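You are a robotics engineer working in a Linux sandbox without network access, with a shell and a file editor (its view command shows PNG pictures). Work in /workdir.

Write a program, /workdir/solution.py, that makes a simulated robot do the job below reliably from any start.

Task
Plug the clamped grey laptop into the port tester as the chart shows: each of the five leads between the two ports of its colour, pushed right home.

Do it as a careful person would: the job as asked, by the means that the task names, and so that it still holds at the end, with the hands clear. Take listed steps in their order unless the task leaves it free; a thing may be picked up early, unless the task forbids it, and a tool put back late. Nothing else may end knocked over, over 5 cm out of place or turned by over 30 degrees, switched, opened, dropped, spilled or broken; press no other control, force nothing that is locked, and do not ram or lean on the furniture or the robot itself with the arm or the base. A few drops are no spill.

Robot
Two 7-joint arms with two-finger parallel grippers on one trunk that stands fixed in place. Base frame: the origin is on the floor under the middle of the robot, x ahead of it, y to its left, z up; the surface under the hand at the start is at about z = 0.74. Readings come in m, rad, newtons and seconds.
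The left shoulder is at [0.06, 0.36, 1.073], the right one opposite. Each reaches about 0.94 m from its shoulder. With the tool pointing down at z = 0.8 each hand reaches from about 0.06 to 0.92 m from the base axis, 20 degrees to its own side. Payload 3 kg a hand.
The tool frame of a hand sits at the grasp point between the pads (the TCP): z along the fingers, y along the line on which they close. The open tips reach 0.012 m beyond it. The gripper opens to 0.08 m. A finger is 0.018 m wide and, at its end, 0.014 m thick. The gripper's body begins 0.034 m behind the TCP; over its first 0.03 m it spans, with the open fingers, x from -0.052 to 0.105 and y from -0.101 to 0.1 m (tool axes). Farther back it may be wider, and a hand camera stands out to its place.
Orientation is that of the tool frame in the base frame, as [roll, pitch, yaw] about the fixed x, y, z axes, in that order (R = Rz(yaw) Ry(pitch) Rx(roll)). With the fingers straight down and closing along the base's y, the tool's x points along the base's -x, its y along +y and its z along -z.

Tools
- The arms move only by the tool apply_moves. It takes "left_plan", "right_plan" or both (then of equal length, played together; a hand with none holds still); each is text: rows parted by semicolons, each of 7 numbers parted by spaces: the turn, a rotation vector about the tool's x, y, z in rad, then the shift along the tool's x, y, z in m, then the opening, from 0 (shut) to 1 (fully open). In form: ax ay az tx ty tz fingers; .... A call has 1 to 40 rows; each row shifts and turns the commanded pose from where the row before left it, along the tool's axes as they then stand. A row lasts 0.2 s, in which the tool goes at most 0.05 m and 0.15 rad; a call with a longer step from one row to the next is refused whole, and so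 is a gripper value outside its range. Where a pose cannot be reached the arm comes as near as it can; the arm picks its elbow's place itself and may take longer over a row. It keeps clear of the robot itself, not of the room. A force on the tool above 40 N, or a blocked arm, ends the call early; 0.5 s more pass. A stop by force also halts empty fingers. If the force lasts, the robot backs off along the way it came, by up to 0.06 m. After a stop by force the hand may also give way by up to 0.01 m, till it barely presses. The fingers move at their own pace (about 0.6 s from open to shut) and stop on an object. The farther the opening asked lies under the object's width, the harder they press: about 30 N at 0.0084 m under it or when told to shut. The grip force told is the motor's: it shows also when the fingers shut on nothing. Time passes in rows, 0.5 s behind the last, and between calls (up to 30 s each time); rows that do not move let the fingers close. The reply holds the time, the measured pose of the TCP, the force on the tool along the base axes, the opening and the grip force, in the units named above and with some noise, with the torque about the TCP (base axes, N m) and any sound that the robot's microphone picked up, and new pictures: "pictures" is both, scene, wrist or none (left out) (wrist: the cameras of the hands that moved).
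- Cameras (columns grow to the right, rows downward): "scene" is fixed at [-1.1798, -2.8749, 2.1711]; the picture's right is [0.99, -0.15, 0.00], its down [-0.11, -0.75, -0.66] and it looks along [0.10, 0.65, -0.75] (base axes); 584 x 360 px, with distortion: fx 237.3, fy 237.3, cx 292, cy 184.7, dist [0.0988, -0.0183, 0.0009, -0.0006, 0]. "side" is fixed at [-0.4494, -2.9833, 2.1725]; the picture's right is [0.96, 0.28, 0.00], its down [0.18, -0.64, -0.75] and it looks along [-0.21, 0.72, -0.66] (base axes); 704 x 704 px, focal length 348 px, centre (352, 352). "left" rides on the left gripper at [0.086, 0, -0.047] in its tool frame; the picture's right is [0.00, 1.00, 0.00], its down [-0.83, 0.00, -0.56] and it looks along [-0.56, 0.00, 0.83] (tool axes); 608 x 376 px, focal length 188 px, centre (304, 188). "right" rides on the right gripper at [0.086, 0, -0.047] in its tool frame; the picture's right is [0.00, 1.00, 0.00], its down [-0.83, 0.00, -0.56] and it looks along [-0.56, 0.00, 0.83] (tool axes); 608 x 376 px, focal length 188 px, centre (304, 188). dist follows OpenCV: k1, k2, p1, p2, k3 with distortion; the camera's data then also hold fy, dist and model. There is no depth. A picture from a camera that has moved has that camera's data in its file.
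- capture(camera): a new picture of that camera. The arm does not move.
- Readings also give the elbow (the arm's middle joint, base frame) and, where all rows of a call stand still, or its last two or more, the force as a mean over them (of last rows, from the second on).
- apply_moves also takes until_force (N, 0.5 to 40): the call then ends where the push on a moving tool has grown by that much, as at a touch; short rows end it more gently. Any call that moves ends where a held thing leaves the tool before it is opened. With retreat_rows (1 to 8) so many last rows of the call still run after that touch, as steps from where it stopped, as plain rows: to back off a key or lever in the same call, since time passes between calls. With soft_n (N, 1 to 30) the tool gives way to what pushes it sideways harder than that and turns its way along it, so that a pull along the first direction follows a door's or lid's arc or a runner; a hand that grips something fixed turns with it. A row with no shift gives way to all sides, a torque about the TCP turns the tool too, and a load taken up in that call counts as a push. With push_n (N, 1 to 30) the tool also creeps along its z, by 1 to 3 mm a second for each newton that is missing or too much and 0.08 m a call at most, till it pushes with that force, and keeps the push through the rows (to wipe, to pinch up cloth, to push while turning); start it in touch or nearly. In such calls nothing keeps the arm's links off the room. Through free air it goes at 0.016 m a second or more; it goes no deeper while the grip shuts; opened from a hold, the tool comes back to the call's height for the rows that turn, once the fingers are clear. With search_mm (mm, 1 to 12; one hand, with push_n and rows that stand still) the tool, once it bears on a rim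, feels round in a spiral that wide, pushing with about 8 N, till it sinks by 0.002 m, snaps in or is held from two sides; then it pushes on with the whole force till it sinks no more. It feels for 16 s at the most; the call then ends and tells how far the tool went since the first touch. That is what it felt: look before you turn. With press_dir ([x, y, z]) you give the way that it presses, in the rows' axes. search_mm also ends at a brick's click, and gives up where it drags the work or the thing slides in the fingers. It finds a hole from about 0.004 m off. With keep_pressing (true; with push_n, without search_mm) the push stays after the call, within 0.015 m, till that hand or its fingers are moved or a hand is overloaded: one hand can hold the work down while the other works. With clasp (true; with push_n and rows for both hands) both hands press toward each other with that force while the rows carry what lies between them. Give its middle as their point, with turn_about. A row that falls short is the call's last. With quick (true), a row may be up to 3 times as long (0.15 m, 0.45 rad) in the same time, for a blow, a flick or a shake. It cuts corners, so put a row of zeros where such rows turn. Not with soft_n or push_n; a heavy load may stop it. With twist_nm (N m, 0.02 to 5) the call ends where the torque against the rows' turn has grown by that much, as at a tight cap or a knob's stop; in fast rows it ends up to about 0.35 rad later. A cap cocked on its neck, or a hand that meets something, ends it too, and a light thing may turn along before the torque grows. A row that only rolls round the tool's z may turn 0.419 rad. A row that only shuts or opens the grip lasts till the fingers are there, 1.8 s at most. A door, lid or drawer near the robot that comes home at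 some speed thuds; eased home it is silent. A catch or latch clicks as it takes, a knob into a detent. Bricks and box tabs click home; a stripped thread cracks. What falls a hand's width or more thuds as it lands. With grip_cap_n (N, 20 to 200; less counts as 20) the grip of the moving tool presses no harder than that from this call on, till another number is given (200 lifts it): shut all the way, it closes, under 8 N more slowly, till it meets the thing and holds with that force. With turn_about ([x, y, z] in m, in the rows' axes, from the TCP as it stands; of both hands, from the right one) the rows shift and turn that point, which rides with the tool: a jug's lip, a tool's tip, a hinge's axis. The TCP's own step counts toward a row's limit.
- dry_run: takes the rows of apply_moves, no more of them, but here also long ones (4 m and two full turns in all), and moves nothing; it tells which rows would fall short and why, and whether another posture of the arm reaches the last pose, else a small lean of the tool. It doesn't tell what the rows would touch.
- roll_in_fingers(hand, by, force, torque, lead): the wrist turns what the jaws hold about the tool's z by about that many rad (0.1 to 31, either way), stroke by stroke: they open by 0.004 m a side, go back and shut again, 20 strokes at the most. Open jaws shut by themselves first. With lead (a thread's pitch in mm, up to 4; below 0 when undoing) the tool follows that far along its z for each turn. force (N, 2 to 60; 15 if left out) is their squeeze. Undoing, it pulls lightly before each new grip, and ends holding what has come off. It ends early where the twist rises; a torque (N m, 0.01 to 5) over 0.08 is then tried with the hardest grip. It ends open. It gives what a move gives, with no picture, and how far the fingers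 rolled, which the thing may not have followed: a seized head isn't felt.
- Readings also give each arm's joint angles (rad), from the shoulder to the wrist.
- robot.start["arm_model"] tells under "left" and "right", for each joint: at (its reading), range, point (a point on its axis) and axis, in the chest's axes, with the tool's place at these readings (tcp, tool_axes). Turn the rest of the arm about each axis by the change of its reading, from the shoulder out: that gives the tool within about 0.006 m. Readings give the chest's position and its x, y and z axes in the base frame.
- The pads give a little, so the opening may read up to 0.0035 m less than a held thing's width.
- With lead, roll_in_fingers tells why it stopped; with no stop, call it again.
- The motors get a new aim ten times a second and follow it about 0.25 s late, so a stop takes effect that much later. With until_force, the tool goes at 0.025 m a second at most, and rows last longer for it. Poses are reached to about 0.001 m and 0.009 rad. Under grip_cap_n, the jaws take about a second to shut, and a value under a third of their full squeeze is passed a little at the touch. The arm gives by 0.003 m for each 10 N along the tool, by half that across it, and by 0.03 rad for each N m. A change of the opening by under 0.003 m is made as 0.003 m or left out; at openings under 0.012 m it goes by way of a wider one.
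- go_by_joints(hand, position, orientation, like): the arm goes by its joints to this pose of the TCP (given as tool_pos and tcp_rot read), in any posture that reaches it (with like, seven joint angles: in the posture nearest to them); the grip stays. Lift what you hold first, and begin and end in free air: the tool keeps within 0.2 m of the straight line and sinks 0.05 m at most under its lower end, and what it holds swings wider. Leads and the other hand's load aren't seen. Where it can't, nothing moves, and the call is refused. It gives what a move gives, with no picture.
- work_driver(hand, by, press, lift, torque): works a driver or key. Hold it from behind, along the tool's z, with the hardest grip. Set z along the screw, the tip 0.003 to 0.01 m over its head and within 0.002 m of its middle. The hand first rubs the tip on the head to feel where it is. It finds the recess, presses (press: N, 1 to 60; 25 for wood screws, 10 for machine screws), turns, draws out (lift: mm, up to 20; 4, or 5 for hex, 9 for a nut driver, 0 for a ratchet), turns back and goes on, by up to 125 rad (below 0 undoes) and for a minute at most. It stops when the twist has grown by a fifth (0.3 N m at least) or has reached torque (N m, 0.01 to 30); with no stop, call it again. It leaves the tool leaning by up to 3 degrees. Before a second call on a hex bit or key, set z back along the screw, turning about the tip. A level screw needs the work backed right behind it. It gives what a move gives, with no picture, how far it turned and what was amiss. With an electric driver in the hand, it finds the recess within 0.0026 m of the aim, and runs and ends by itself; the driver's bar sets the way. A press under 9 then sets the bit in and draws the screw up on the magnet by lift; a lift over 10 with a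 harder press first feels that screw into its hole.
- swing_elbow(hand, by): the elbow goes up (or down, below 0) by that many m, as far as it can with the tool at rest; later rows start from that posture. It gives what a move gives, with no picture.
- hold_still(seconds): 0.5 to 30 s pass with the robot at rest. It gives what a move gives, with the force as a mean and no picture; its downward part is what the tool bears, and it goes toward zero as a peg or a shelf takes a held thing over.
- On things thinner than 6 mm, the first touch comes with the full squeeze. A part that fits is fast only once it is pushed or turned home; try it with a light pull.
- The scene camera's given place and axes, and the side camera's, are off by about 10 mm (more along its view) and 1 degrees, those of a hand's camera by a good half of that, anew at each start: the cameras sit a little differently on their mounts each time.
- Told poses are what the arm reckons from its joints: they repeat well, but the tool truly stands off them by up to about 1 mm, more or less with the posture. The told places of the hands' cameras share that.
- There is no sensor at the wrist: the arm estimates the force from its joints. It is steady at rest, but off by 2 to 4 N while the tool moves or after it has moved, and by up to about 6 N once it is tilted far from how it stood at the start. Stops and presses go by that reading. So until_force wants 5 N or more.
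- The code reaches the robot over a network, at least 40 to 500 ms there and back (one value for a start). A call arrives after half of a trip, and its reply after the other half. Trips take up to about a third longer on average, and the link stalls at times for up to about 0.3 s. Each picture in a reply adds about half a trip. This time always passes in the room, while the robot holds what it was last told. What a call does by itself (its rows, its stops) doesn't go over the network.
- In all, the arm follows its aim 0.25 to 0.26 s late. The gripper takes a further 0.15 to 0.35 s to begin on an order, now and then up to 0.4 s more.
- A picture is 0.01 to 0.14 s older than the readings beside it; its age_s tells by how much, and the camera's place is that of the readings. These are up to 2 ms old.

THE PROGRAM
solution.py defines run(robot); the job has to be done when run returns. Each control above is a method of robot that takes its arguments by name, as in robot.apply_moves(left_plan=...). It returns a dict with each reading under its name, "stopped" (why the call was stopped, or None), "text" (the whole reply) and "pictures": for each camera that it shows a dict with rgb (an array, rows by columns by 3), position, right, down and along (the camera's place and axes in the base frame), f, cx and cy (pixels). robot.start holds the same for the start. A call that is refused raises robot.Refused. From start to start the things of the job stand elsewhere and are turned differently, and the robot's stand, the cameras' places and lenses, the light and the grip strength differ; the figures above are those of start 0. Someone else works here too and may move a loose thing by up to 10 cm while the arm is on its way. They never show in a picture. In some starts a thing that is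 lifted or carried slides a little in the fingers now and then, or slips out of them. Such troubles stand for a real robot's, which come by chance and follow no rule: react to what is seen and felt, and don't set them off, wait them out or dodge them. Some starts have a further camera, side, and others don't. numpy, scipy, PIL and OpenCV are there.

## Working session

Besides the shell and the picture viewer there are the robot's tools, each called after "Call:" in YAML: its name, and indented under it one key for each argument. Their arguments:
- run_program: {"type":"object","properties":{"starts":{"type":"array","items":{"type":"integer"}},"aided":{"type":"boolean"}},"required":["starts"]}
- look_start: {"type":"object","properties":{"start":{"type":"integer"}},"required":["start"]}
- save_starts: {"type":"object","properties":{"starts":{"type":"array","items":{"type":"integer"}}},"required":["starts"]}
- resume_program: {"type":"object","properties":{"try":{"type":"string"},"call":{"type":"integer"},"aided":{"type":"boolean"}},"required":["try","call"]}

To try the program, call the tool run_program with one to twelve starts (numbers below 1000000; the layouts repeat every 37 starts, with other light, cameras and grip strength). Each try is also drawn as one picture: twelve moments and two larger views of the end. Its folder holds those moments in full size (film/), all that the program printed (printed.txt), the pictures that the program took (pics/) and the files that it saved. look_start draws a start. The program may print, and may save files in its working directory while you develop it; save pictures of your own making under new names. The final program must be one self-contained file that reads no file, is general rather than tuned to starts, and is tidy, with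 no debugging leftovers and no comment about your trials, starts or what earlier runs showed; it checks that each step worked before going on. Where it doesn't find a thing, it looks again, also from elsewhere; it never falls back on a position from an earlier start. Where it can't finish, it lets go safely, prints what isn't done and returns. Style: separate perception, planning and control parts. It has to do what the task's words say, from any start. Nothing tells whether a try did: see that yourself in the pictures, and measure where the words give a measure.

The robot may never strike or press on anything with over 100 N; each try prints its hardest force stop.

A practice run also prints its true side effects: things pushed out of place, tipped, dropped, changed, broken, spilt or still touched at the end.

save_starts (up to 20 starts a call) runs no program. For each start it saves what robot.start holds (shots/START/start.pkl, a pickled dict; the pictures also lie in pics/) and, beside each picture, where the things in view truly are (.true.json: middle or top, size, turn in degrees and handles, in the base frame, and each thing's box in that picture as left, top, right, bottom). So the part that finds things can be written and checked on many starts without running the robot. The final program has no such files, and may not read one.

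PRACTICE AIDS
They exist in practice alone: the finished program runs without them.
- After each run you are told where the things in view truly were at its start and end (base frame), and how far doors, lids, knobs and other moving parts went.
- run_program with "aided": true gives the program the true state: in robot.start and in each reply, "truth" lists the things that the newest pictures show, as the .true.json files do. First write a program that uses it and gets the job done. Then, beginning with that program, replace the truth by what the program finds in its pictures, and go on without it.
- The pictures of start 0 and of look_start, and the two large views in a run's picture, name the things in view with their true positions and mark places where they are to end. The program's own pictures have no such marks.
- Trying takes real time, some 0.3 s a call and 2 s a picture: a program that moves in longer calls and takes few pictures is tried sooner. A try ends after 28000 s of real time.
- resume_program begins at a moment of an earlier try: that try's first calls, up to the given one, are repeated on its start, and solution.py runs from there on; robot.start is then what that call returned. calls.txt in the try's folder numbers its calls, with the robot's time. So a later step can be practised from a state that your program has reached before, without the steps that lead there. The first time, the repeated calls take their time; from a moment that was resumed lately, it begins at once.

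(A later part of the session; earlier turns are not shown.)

View /workdir/view/m0.png

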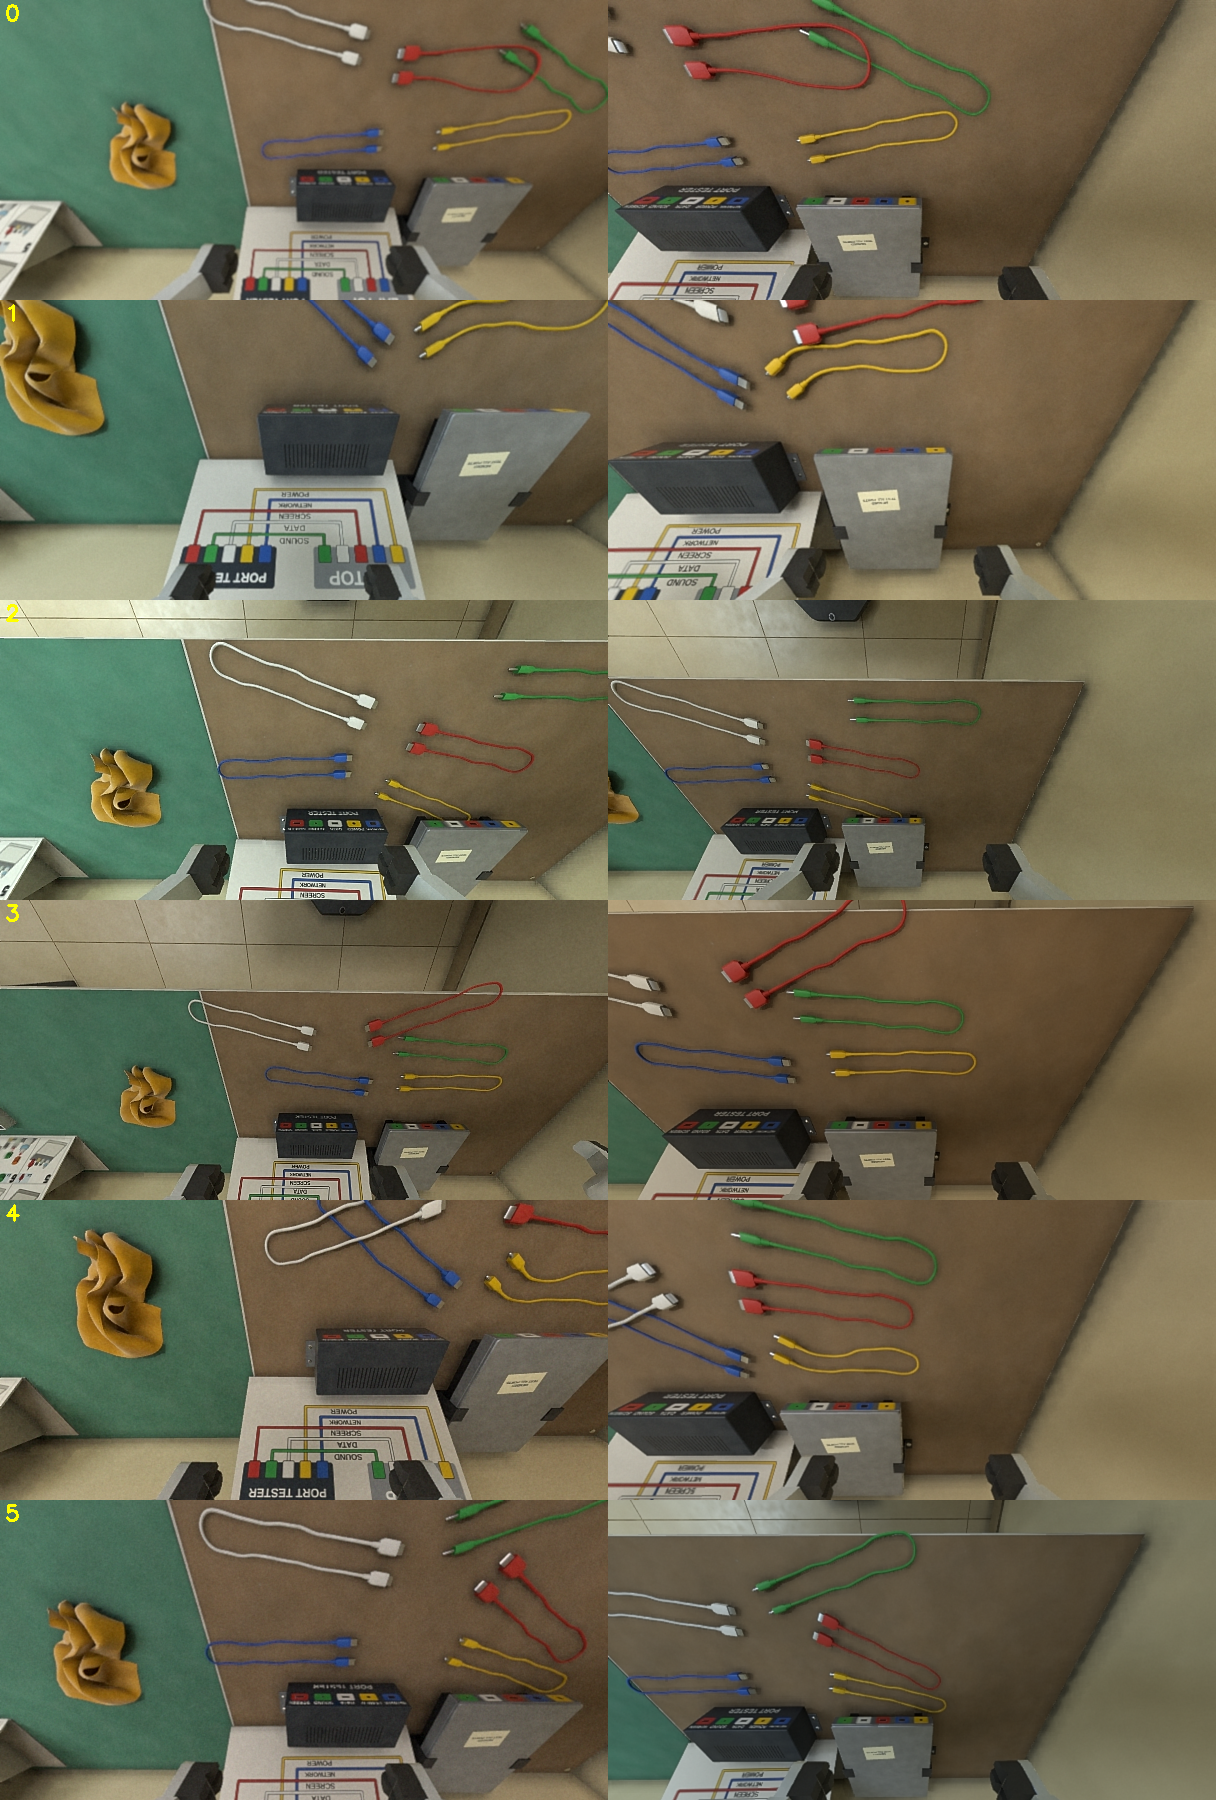

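```bash
cd /workdir; cat > dev/truthplot.py <<'E'
import json, numpy as np, cv2, glob
col={'yellow':(0,220,255),'blue':(255,80,0),'red':(0,0,255),'white':(255,255,255),'green':(0,200,0)}
tiles=[]
for s in range(37):
    T={}
    for c in ['side','scene','left','right']:
        for t in json.load(open(f'shots/{s}/pics/000_{c}.true.json'))['things']:
            T[(t['name'],tuple(t['centre']))]=t
    im=np.zeros((150,300,3),np.uint8)+50
    def P(p): return (int(150-p[1]*280+0),int((0.82-p[0])*280))
    for t in T.values():
        c=col.get(t['name'].split()[0],(128,128,128))
        if 'corners' in t:
            cv2.polylines(im,[np.array([P(p) for p in t['corners']])],True,c,1)
        else:
            cv2.circle(im,P(t['centre']),3,c,-1)
    cv2.putText(im,str(s),(2,12),0,0.45,(255,255,255),1)
    im[-1]=0; im[:,-1]=0
    tiles.append(im)
    print(s,' | '.join(f"{t['name'][0]} {t['centre'][0]:.2f} {t['centre'][1]:.2f} {t['yaw']:.0f}" for t in T.values() if 'plug' in t['name']), set(n for n,_ in T if 'plug' not in n and 'lead' not in n))
while len(tiles)%5: tiles.append(tiles[0]*0)
cv2.imwrite('view/truth.png',np.vstack([np.hstack(tiles[i:i+5]) for i in range(0,len(tiles),5)]))
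E
python3 dev/truthplot.py
```

```text
0 y 0.67 0.05 -170 | y 0.63 0.04 -170 | b 0.67 -0.12 7 | b 0.63 -0.12 7 | r 0.53 -0.08 -180 | r 0.49 -0.08 -180 | w 0.50 -0.19 -12 | w 0.46 -0.18 -12 | g 0.49 0.10 157 | g 0.46 0.11 157 set()
1 y 0.49 -0.01 -149 | y 0.46 -0.03 -149 | b 0.50 -0.12 -35 | b 0.47 -0.10 -30 | r 0.42 0.03 -170 | r 0.39 0.03 -170 | w 0.40 -0.09 -17 {'port test chart'}
2 y 0.69 0.08 157 | y 0.65 0.10 157 | b 0.63 -0.02 3 | b 0.59 -0.03 3 | r 0.57 0.12 168 | r 0.53 0.13 168 | w 0.52 -0.01 -18 | w 0.48 0.00 -18 | g 0.48 0.24 179 | g 0.44 0.24 179 set()
3 y 0.68 0.10 180 | y 0.65 0.10 180 | b 0.69 -0.01 -7 | b 0.66 -0.01 -7 | r 0.55 0.00 -159 | r 0.52 -0.01 -159 | w 0.57 -0.17 -14 | w 0.53 -0.16 -14 | g 0.58 0.07 175 | g 0.55 0.07 175 set()
4 y 0.55 0.12 147 | y 0.52 0.14 147 | b 0.57 0.02 -27 | b 0.54 0.04 -31 | r 0.46 0.11 172 | r 0.42 0.12 172 | w 0.45 -0.03 18 | w 0.41 -0.03 16 | g 0.38 0.14 168 | g 0.34 0.15 168 {'port test chart'}
5 y 0.68 0.08 163 | y 0.64 0.09 163 | b 0.68 -0.13 2 | b 0.64 -0.14 2 | r 0.56 0.07 151 | r 0.53 0.09 151 | w 0.54 -0.10 -9 | w 0.51 -0.09 -9 | g 0.51 0.01 -163 | g 0.47 -0.00 -163 {'port test chart'}
6 y 0.70 0.11 147 | y 0.67 0.13 147 | b 0.73 -0.04 13 | b 0.69 -0.05 13 | r 0.61 0.10 163 | r 0.57 0.11 163 | w 0.57 -0.03 5 | w 0.53 -0.03 5 | g 0.53 0.20 -172 | g 0.49 0.20 -172 set()
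7 y 0.62 0.16 -164 | y 0.59 0.15 -174 | b 0.59 -0.08 -31 | b 0.55 -0.05 -41 | r 0.53 0.06 172 | r 0.49 0.07 172 | w 0.48 -0.01 18 | w 0.45 -0.02 16 | g 0.46 0.13 179 | g 0.42 0.13 179 {'port test chart'}
8 y 0.71 0.23 174 | y 0.68 0.23 174 | b 0.69 -0.06 -10 | b 0.65 -0.05 -10 | r 0.57 0.10 -173 | r 0.53 0.09 -173 | w 0.67 0.07 8 | w 0.63 0.07 8 | g 0.55 0.19 -171 | g 0.52 0.19 -171 set()
9 y 0.69 0.10 143 | y 0.65 0.12 143 | b 0.64 -0.14 17 | b 0.60 -0.15 17 | r 0.62 -0.06 156 | r 0.59 -0.05 156 | w 0.52 -0.08 -15 | w 0.48 -0.07 -14 | g 0.47 0.09 -162 | g 0.44 0.08 -162 set()
10 y 0.69 0.02 -153 | y 0.65 0.01 -153 | b 0.68 -0.17 -28 | b 0.64 -0.16 -44 | r 0.57 0.04 -167 | r 0.54 0.03 -173 | w 0.59 -0.06 10 | w 0.55 -0.07 0 | g 0.48 -0.08 159 | g 0.44 -0.07 159 set()
11 y 0.69 -0.02 152 | y 0.66 0.00 152 | b 0.63 -0.13 11 | b 0.59 -0.13 11 | r 0.57 0.10 -166 | r 0.53 0.09 -166 | w 0.55 -0.02 0 | w 0.51 -0.02 0 | g 0.47 0.09 -166 | g 0.43 0.08 -166 {'port test chart'}
12 y 0.73 0.07 -170 | y 0.69 0.07 -170 | b 0.74 -0.05 21 | b 0.70 -0.06 21 | r 0.65 0.10 -178 | r 0.61 0.10 -178 | w 0.63 0.02 -2 | w 0.59 0.02 -2 | g 0.57 0.09 -175 | g 0.54 0.09 -175 set()
13 y 0.66 0.05 -153 | y 0.63 0.04 -153 | b 0.68 -0.01 29 | b 0.65 -0.03 29 | r 0.51 0.07 -162 | r 0.48 0.05 -162 | w 0.49 -0.17 31 | w 0.46 -0.19 31 | g 0.56 0.01 -157 | g 0.53 -0.00 -157 {'port test chart'}
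14 y 0.59 0.14 175 | y 0.55 0.14 177 | b 0.56 -0.10 -23 | b 0.53 -0.08 -23 | r 0.50 0.02 149 | r 0.47 0.04 147 | w 0.46 -0.08 -26 {'port test chart', 'yellow cloth'}
15 y 0.49 0.19 -153 | y 0.45 0.18 -153 | b 0.53 0.04 -20 | b 0.49 0.05 -20 | r 0.45 0.10 174 | r 0.41 0.11 174 | w 0.41 -0.09 4 | w 0.37 -0.10 1 {'port test chart'}
16 y 0.53 0.08 -172 | y 0.49 0.08 180 | b 0.51 -0.16 19 | b 0.48 -0.17 19 | r 0.41 0.07 166 | r 0.38 0.09 170 | w 0.48 -0.05 -3 | w 0.44 -0.05 -3 | g 0.33 0.01 -149 {'port test chart', 'yellow cloth'}
17 y 0.59 0.12 -178 | y 0.55 0.12 179 | b 0.53 -0.06 19 | b 0.49 -0.07 19 | r 0.48 0.09 159 | r 0.44 0.11 157 | w 0.40 -0.06 20 | g 0.38 0.13 157 {'port test chart'}
18 y 0.71 0.06 143 | y 0.68 0.09 143 | b 0.70 -0.06 26 | b 0.67 -0.08 26 | r 0.65 0.16 -179 | r 0.61 0.16 -179 | w 0.58 0.08 -18 | w 0.54 0.09 -18 | g 0.53 0.17 177 | g 0.49 0.17 177 set()
19 y 0.57 0.16 -155 | y 0.55 0.15 -156 | b 0.58 -0.03 6 | b 0.54 -0.03 6 | r 0.42 0.07 173 | r 0.38 0.08 173 | w 0.46 -0.06 -13 | w 0.42 -0.05 -12 | g 0.50 0.14 -175 | g 0.47 0.14 -180 {'port test chart'}
20 y 0.57 0.12 -176 | y 0.53 0.11 -176 | b 0.54 -0.07 13 | b 0.51 -0.08 13 | r 0.39 -0.02 179 | w 0.47 -0.17 20 | w 0.43 -0.18 20 | g 0.49 0.06 178 | g 0.46 0.07 178 {'port test chart'}
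21 y 0.62 0.27 -169 | y 0.58 0.26 -169 | b 0.54 0.01 -36 | b 0.51 0.04 -36 | r 0.46 0.15 -176 | r 0.42 0.14 -176 | w 0.45 0.02 -28 | w 0.41 0.04 -28 | g 0.41 0.27 -169 | g 0.37 0.27 -180 set()
22 y 0.49 0.07 177 | y 0.46 0.07 177 | b 0.53 -0.11 -5 | b 0.49 -0.10 -5 | r 0.41 0.11 179 | r 0.37 0.12 179 | w 0.38 -0.05 -37 {'port test chart'}
23 y 0.56 0.20 -150 | y 0.53 0.19 -144 | b 0.62 0.08 -36 | b 0.59 0.10 -36 | r 0.47 0.05 -180 | r 0.43 0.04 179 {'port test chart'}
24 y 0.64 0.13 -168 | y 0.61 0.12 -168 | b 0.59 -0.08 -7 | b 0.56 -0.08 -5 | r 0.52 0.20 -147 | r 0.48 0.18 -148 | w 0.52 0.05 4 | w 0.48 0.05 6 | g 0.43 0.21 -144 | g 0.39 0.19 118 set()
25 y 0.59 -0.01 179 | y 0.55 -0.01 179 | b 0.54 -0.19 19 | b 0.50 -0.20 19 | r 0.46 0.03 159 | r 0.42 0.04 159 | w 0.46 -0.08 -24 | w 0.42 -0.07 -24 | g 0.37 -0.00 -174 {'port test chart'}
26 y 0.67 0.07 171 | y 0.63 0.07 171 | b 0.71 0.01 32 | b 0.68 -0.01 32 | r 0.66 -0.08 161 | r 0.62 -0.07 161 | w 0.54 -0.14 22 | w 0.51 -0.15 22 | g 0.58 0.00 145 | g 0.55 0.02 145 set()
27 y 0.67 0.09 -173 | y 0.63 0.09 -173 | b 0.72 0.03 32 | b 0.69 0.01 32 | r 0.57 0.14 -168 | r 0.53 0.14 -170 | w 0.51 -0.05 9 | w 0.47 -0.05 9 | g 0.48 0.09 177 | g 0.44 0.09 174 {'port test chart'}
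28 y 0.62 0.10 -174 | y 0.59 0.11 178 | b 0.64 0.01 15 | b 0.60 0.00 16 | r 0.54 0.11 173 | r 0.51 0.12 169 | w 0.51 -0.02 -8 | w 0.47 -0.02 -8 | g 0.44 0.10 -169 | g 0.40 0.09 -169 set()
29 y 0.54 0.05 175 | y 0.50 0.05 173 | b 0.51 -0.12 16 | b 0.47 -0.13 17 | r 0.51 -0.05 -178 | r 0.47 -0.05 171 | w 0.42 -0.12 22 {'port test chart'}
30 y 0.66 0.12 159 | y 0.62 0.13 159 | b 0.62 -0.14 29 | b 0.59 -0.16 29 | r 0.56 0.14 171 | r 0.52 0.14 171 | w 0.51 -0.16 -12 | w 0.47 -0.15 -12 | g 0.47 0.05 -150 | g 0.44 0.03 -151 {'port test chart'}
31 y 0.67 0.04 -173 | y 0.63 0.03 -175 | b 0.69 -0.13 0 | b 0.65 -0.13 0 | r 0.58 0.01 -169 | r 0.54 -0.01 -166 | w 0.51 -0.10 21 | w 0.48 -0.12 21 | g 0.49 0.01 152 | g 0.46 0.03 146 set()
32 y 0.57 0.03 -132 | y 0.53 0.02 -136 | b 0.65 -0.01 34 | b 0.62 -0.03 34 | r 0.46 -0.06 147 | r 0.43 -0.04 145 | w 0.46 -0.13 10 {'port test chart'}
33 y 0.70 0.02 156 | y 0.67 0.04 156 | b 0.71 -0.08 -23 | b 0.68 -0.06 -22 | r 0.51 -0.05 178 | r 0.48 -0.05 180 | w 0.59 -0.18 -30 | w 0.56 -0.16 -30 | g 0.60 -0.04 -162 | g 0.57 -0.06 -151 set()
34 y 0.66 0.05 179 | y 0.63 0.05 179 | b 0.65 -0.16 31 | b 0.62 -0.18 31 | r 0.56 -0.04 -155 | r 0.52 -0.06 -155 | w 0.55 -0.18 32 | w 0.52 -0.20 32 | g 0.48 0.08 159 | g 0.45 0.09 159 set()
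35 y 0.65 -0.03 141 | y 0.61 -0.00 141 | b 0.66 -0.18 -7 | b 0.62 -0.17 -7 | r 0.48 -0.07 -169 | r 0.44 -0.08 -169 | w 0.50 -0.17 -24 | w 0.46 -0.15 -24 | g 0.56 -0.01 178 | g 0.52 -0.01 178 {'port test chart'}
36 y 0.59 0.11 152 | y 0.56 0.13 152 | b 0.57 -0.18 -35 | b 0.54 -0.17 -35 | r 0.46 0.08 -169 | r 0.42 0.07 -169 | w 0.46 -0.15 8 | w 0.43 -0.16 17 | g 0.38 -0.06 -175 | g 0.34 -0.06 -175 {'port test chart'}
```

View /workdir/view/truth.png

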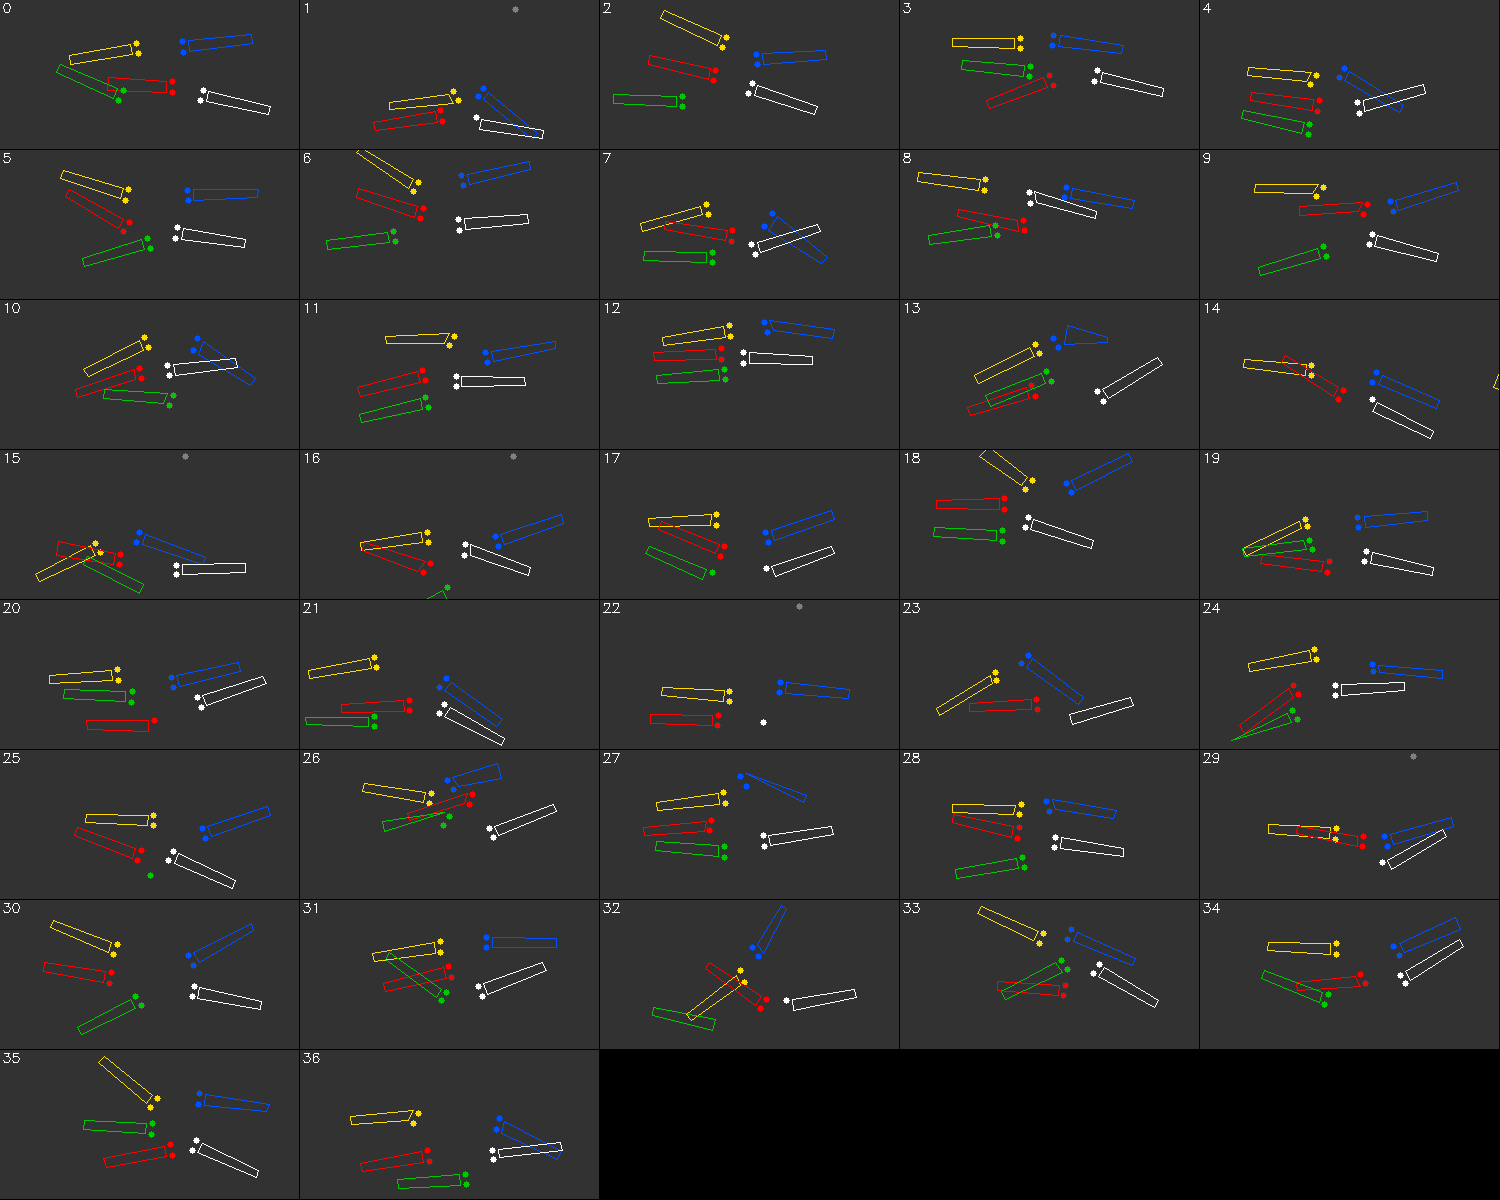

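View /workdir/view/m6.png

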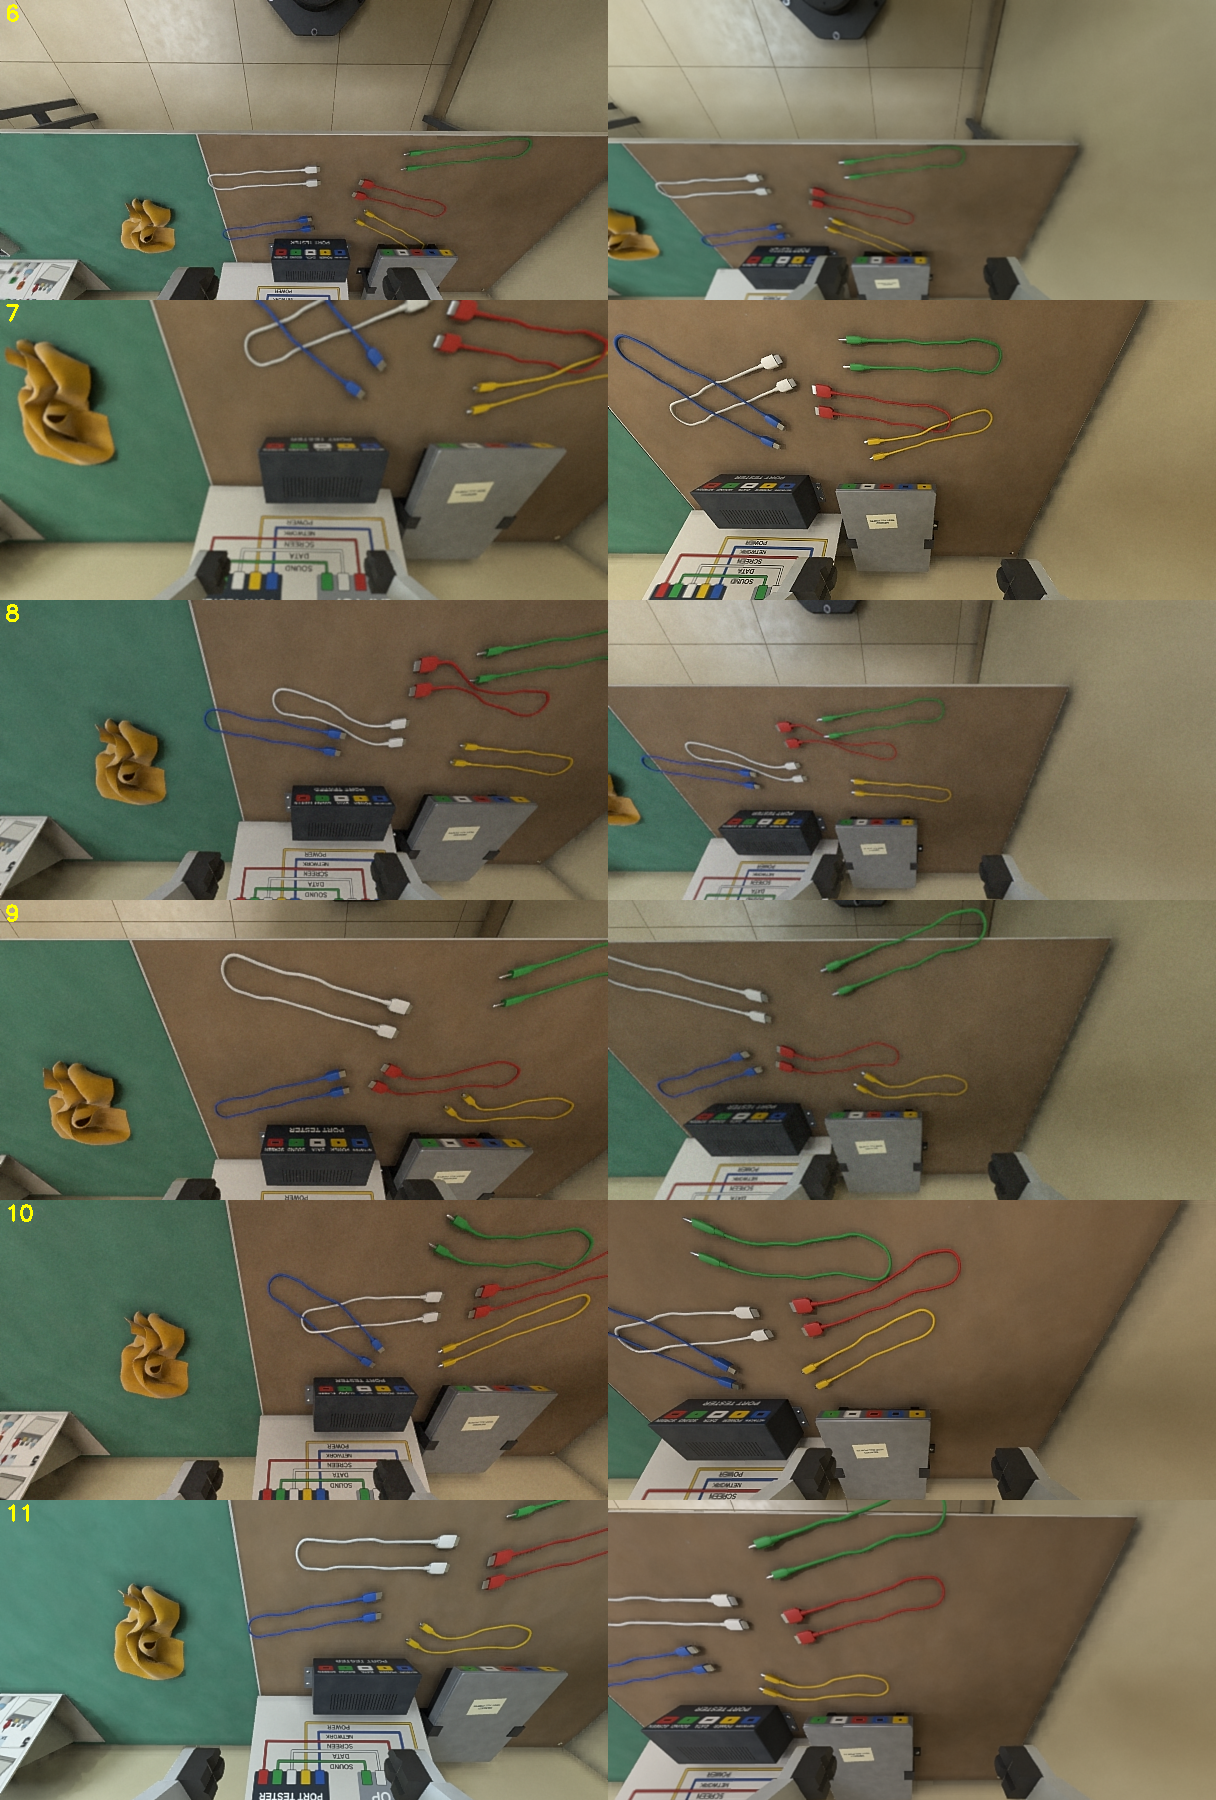

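```bash
cd /workdir; cat > dev/tri.py <<'E'
import pickle, numpy as np, cv2
d=pickle.load(open('shots/0/start.pkl','rb'))
def ray(p,u,v):
    r=p['right']*(u-p['cx'])/p['f']+p['down']*(v-p['cy'])/p['f']+p['along']; return p['position'],r/np.linalg.norm(r)
def tri(rs):
    A=sum(np.eye(3)-np.outer(r,r) for o,r in rs); b=sum((np.eye(3)-np.outer(r,r))@o for o,r in rs); return np.linalg.solve(A,b)
L,R=d['pictures']['left'],d['pictures']['right']
for n,l,r in [('lap g',(206,201),(438,181)),('lap y',(298,202),(517,181)),('tes r',(39,201),(307,180)),('tes b',(134,202),(381,180))]:
    print(n,tri([ray(L,*l),ray(R,*r)]))
a=cv2.resize(L['rgb'][160:310,0:340,::-1],None,fx=4,fy=4,interpolation=cv2.INTER_CUBIC)
cv2.imwrite('view/a.png',a)
E
python3 dev/tri.py
```

```text
lap g [0.73017447 0.04213941 0.7913111 ]
lap y [0.7249038  0.21212897 0.79987116]
tes r [ 0.7262464  -0.25819533  0.79573781]
tes b [ 0.72901034 -0.08920083  0.79293337]
```

View /workdir/view/a.png

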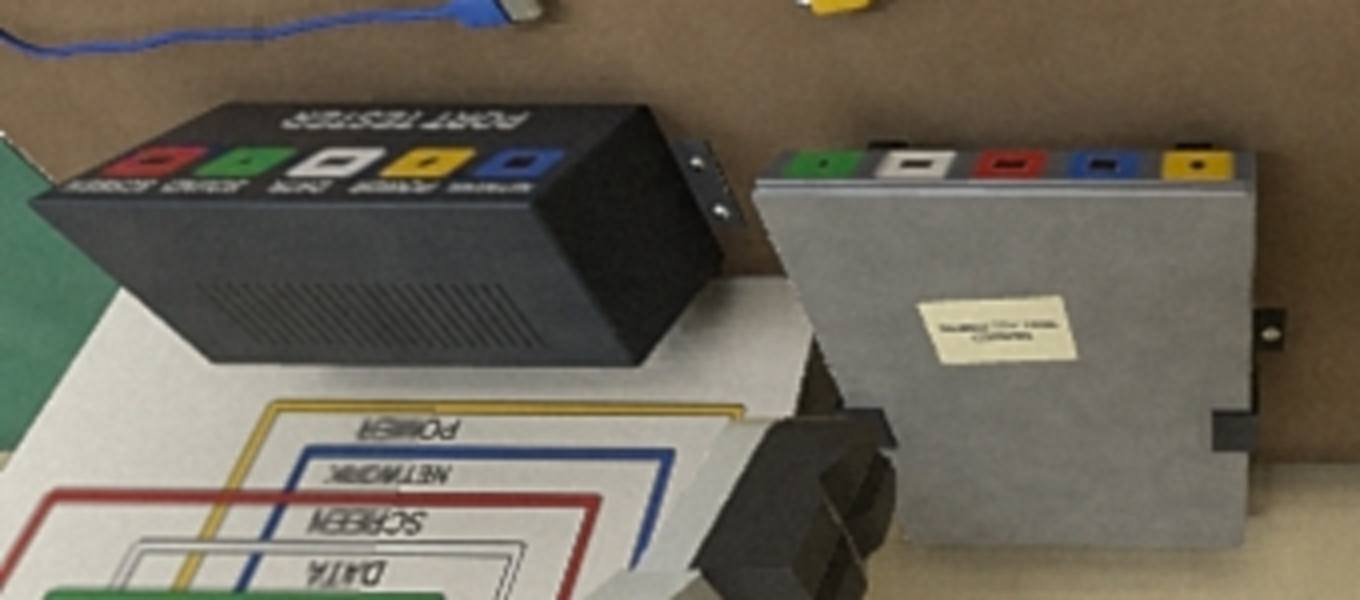

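```bash
cd /workdir; cat > dev/base.py <<'E'
import numpy as np, cv2, pickle, time
from scipy.spatial.transform import Rotation as Rot

def down(yaw=0.0, tilt=0.0):
    return Rot.from_euler('z', yaw).as_matrix() @ Rot.from_euler('y', -tilt).as_matrix() @ np.diag([-1.0, 1.0, -1.0])

class Arm:
    def __init__(s, robot, side):
        s.robot, s.side = robot, side
        s.read(robot.start); s.p, s.R = s.pos.copy(), s.rot.copy(); s.open = min(1.0, s.width/0.08)
    def read(s, r):
        s.last = r
        s.pos = np.array(r[s.side+'_tool_pos']); s.rot = Rot.from_euler('xyz', r[s.side+'_tcp_rot']).as_matrix()
        s.force = np.array(r[s.side+'_ft_force']); s.width = r[s.side+'_grip_width']
    def rows(s, p, R, step=0.04, turn=0.13, hold=0):
        rv = Rot.from_matrix(s.R.T @ R).as_rotvec(); d = p - s.p
        n = max(1, int(np.ceil(max(np.linalg.norm(d)/step, np.linalg.norm(rv)/turn))))
        out = []; Rc = s.R
        for i in range(n):
            out.append([*(rv/n), *(Rc.T @ d/n), s.open]); Rc = Rc @ Rot.from_rotvec(rv/n).as_matrix()
        return out + [[0]*6+[s.open]]*hold
    def go(s, p, R=None, opening=None, step=0.04, turn=0.13, hold=0, **kw):
        p = np.array(p, float); R = s.R if R is None else R
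        if opening is not None: s.open = opening/0.08
        rows = s.rows(p, R, step, turn, hold)
        r = s.robot.apply_moves(**{s.side+'_plan': ';'.join(' '.join(f'{v:.6f}' for v in w) for w in rows)}, **kw)
        s.read(r); s.p, s.R = p, R
        print(s.side, 't', r['t'], 'err', np.round((s.pos-p)*1000,1), 'rot', np.round(Rot.from_matrix(s.rot@R.T).as_rotvec(),4), 'F', s.force, 'w', s.width, r['stopped'])
        if r['stopped']: s.p, s.R = s.pos.copy(), s.rot.copy()
        return r
E
cat dev/base.py > solution.py; cat >> solution.py <<'E'

def run(robot):
    L, R = Arm(robot,'left'), Arm(robot,'right')
    shots=[]
    def snap(a):
        r=robot.capture(camera=a.side); shots.append(r); 
    r=L.go([0.62,0.13,0.90],down(0,0.3),hold=2); print(r['text']); snap(L)
    L.go([0.69,0.13,0.84],down(0,0.3),hold=2); snap(L)
    L.go([0.69,0.13,0.81],down(0,0.3),hold=2); snap(L)
    L.go([0.66,0.13,0.83],down(0,0.7),hold=2); snap(L)
    L.go([0.6,0.1,0.90],down(0,0),hold=2); snap(L)
    L.go([0.645,0.045,0.80],down(-np.pi/2,0),hold=2); snap(L)
    L.go([0.51,-0.08,0.80],down(-np.pi/2,0),hold=2); snap(L)
    L.go([0.55,0.3,1.0],down(0,0),hold=2)
    R.go([0.62,-0.17,0.90],down(0,0.3),hold=2); snap(R)
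    R.go([0.69,-0.17,0.84],down(0,0.3),hold=2); snap(R)
    R.go([0.69,-0.17,0.81],down(0,0.3),hold=2); snap(R)
    R.go([0.65,-0.12,0.85],down(0,0),hold=2); snap(R)
    R.go([0.6,-0.12,0.85],down(np.pi/2,0),hold=2)
    R.go([0.65,-0.12,0.80],down(np.pi/2,0),hold=2); snap(R)
    R.go([0.48,-0.19,0.80],down(np.pi/2,0),hold=2); snap(R)
    R.go([0.48,-0.19,0.90],down(0,0),hold=2); snap(R)
    pickle.dump(shots,open('shots.pkl','wb'))
E
```

```text
(no output)
```

Call:
run_program:
  starts: [0]
  aided: true

```text
start 0: the program ran to its end; ended at 49 s after 30 calls; force stops 0; side effects: none; picture: runs/004_start0/film.png
truly, at the start (base frame, m): yellow power lead middle [0.622, 0.183, 0.743]; yellow power plug middle [0.666, 0.049, 0.745], turned -170.0 degrees; yellow power plug middle [0.628, 0.042, 0.745], turned -170.0 degrees; blue network lead middle [0.669, -0.258, 0.743]; blue network plug middle [0.671, -0.115, 0.747], turned 7.0 degrees; blue network plug middle [0.633, -0.12, 0.747], turned 7.0 degrees; red screen lead middle [0.514, 0.058, 0.743]; red screen plug middle [0.529, -0.08, 0.745], turned -180.0 degrees; red screen plug middle [0.491, -0.08, 0.745], turned -180.0 degrees; white data lead middle [0.449, -0.322, 0.743]; white data plug middle [0.498, -0.19, 0.745], turned -12.0 degrees; white data plug middle [0.461, -0.182, 0.745], turned -12.0 degrees; green sound lead middle [0.533, 0.234, 0.742]; green sound plug middle [0.495, 0.096, 0.745], turned 157.0 degrees; green sound plug middle [0.46, 0.111, 0.745], turned 157.0 degrees
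truly, at the end (base frame, m): yellow power lead middle [0.622, 0.183, 0.743]; yellow power plug middle [0.666, 0.049, 0.745], turned -170.0 degrees; yellow power plug middle [0.628, 0.042, 0.745], turned -170.0 degrees; blue network lead middle [0.669, -0.258, 0.743]; blue network plug middle [0.671, -0.115, 0.747], turned 7.0 degrees; blue network plug middle [0.633, -0.12, 0.747], turned 7.0 degrees; red screen lead middle [0.514, 0.058, 0.743]; red screen plug middle [0.529, -0.08, 0.745], turned -180.0 degrees; red screen plug middle [0.491, -0.08, 0.745], turned -180.0 degrees; white data lead middle [0.449, -0.322, 0.743]; white data plug middle [0.498, -0.19, 0.745], turned -12.0 degrees; white data plug middle [0.461, -0.182, 0.745], turned -12.0 degrees; green sound lead middle [0.533, 0.234, 0.742]; green sound plug middle [0.495, 0.096, 0.745], turned 157.0 degrees; green sound plug middle [0.46, 0.111, 0.745], turned 157.0 degrees
left t 2.0 err [-0.2 -0.5  0.2] rot [-0.0015 -0.002  -0.0041] F [-0.2  1.7  0.7] w 0.08 None
t: 2.0
left_tool_pos: [0.6198, 0.1295, 0.9002]
left_tcp_rot: [-3.14, 0.302, 3.138]
left_ft_force: [-0.2, 1.7, 0.7]
left_mean force: [-0.79, 0.82, 0.61]
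left_torque: [-0.13, 0.17, 0.04]
left_grip_width: 0.08
left_grip_force: 0.1
left_joint angles: [0.34, 0.328, 0.042, 2.204, -0.363, 0.347, 0.698]
left_elbow: [0.2291, 0.297, 1.3462]
right_tool_pos: [0.5861, -0.2649, 1.1093]
right_tcp_rot: [-3.142, 0.0, -3.14]
right_ft_force: [0.8, 0.0, 0.0]
right_mean force: [0.25, 0.19, 0.39]
right_torque: [-0.02, 0.07, -0.04]
right_grip_width: 0.08
right_grip_force: 0.0
right_joint angles: [0.087, -0.066, 0.089, 2.047, 0.005, 1.161, 0.173]
right_elbow: [0.12, -0.347, 1.394]
left joints allow a turn about the tool's z of: [4.887, -2.269]
chest position: [0.0002, -0.0001, 1.073]
chest axes: [[1.0, 0.0, 0.0], [0.0, 1.0, 0.0], [0.0, 0.0, 1.0]]
left t 4.5 err [-0.5  0.  -0.1] rot [-0.0015  0.     -0.0041] F [-1.5 -0.6  0.5] w 0.08 None
left t 6.7 err [-0.4 -0.2 -0.1] rot [-0.0015 -0.002  -0.0041] F [-0.3 -1.3  0.6] w 0.08 None
left t 9.5 err [ 0.2 -0.1  0.4] rot [ 0.0028  0.002  -0.0033] F [-1.2  2.5 -1.5] w 0.08 None
left t 12.7 err [-0.5  0.   0. ] rot [-0.0036  0.002  -0.0016] F [-0.8  0.5  0. ] w 0.08 None
left t 17.2 err [-0.4  0.   0.4] rot [-0.004   0.0036  0.0052] F [-3.4 -2.  -1.3] w 0.08 None
left t 20.1 err [-0.4  0.2  0.2] rot [0.003  0.0004 0.0002] F [-2.2 -0.1  0.3] w 0.08 None
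left t 24.7 err [-0.2 -0.1  0.6] rot [-0.0016  0.002   0.0016] F [-1.7  0.4  0.3] w 0.08 None
right t 27.2 err [-0.4 -0.8 -0.3] rot [-0.0034  0.003  -0.0026] F [-0.6  0.9 -0.8] w 0.08 None
right t 29.7 err [ 0.  -0.5 -0.8] rot [-0.0034  0.003  -0.0026] F [1.3 0.3 0.9] w 0.08 None
right t 31.8 err [-0.4 -0.6 -0.3] rot [-0.0034  0.003  -0.0026] F [0.7 3.1 0.9] w 0.08 None
right t 34.3 err [-0.3 -0.6  0. ] rot [ 0.0006  0.001  -0.0004] F [0.4 0.7 0.3] w 0.08 None
right t 38.8 err [-0.3 -0.6 -0.4] rot [-0.     -0.0036 -0.0002] F [ 1.4  1.6 -0.7] w 0.08 None
right t 40.6 err [-0.8 -0.6 -0.6] rot [-0.002   0.0016 -0.0002] F [-1.8  2.3 -0.2] w 0.08 None
right t 43.6 err [ 0.  -0.5  0.3] rot [-0.     -0.0006 -0.0022] F [-0.3  1.2  0.6] w 0.08 None
right t 48.2 err [-0.3 -0.5 -0.1] rot [0.0016 0.002  0.0046] F [1.4 0.2 0.8] w 0.08 None
```

```bash
cd /workdir; ls -R runs/004_start0 | head -80; cat runs/004_start0/calls.txt | head -10; cat > dev/sheet.py <<'E'
import sys, cv2, numpy as np
# usage: sheet.py out cols scale files...
out, cols, sc = sys.argv[1], int(sys.argv[2]), float(sys.argv[3])
ims=[]
for f in sys.argv[4:]:
    im=cv2.imread(f); im=cv2.resize(im,None,fx=sc,fy=sc,interpolation=cv2.INTER_CUBIC if sc>1 else cv2.INTER_AREA)
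    cv2.putText(im,f.split('/')[-1][:-4],(4,14),0,0.5,(0,255,255),1); ims.append(im)
h=max(i.shape[0] for i in ims); w=max(i.shape[1] for i in ims)
ims=[cv2.copyMakeBorder(i,0,h-i.shape[0],0,w-i.shape[1],0) for i in ims]
while len(ims)%cols: ims.append(ims[0]*0)
cv2.imwrite(out,np.vstack([np.hstack(ims[i:i+cols]) for i in range(0,len(ims),cols)]))
E
python3 dev/sheet.py view/a.png 3 1 $(ls runs/004_start0/pics/*.png | grep -v /000_)
```

```text
runs/004_start0:
calls.txt
film
film.png
pics
printed.txt
shots.pkl
solution.py

runs/004_start0/film:
00_0s.png
01_7s.png
02_7s.png
03_13s.png
04_20s.png
05_27s.png
06_27s.png
07_32s.png
08_39s.png
09_44s.png
10_44s.png
11_49s.png

runs/004_start0/pics:
000_left.json
000_left.png
000_right.json
000_right.png
000_scene.json
000_scene.png
000_side.json
000_side.png
002_left.json
002_left.png
004_left.json
004_left.png
007_left.json
007_left.png
009_left.json
009_left.png
012_left.json
012_left.png
014_left.json
014_left.png
017_left.json
017_left.png
021_right.json
021_right.png
023_right.json
023_right.png
025_right.json
025_right.png
028_right.json
028_right.png
032_right.json
032_right.png
034_right.json
034_right.png
037_right.json
037_right.png
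1 2.0 s apply_moves
2 2.4 s capture
3 4.5 s apply_moves
4 5.0 s capture
5 6.7 s apply_moves
6 7.1 s capture
7 9.5 s apply_moves
8 9.9 s capture
9 12.7 s apply_moves
10 13.1 s capture
```

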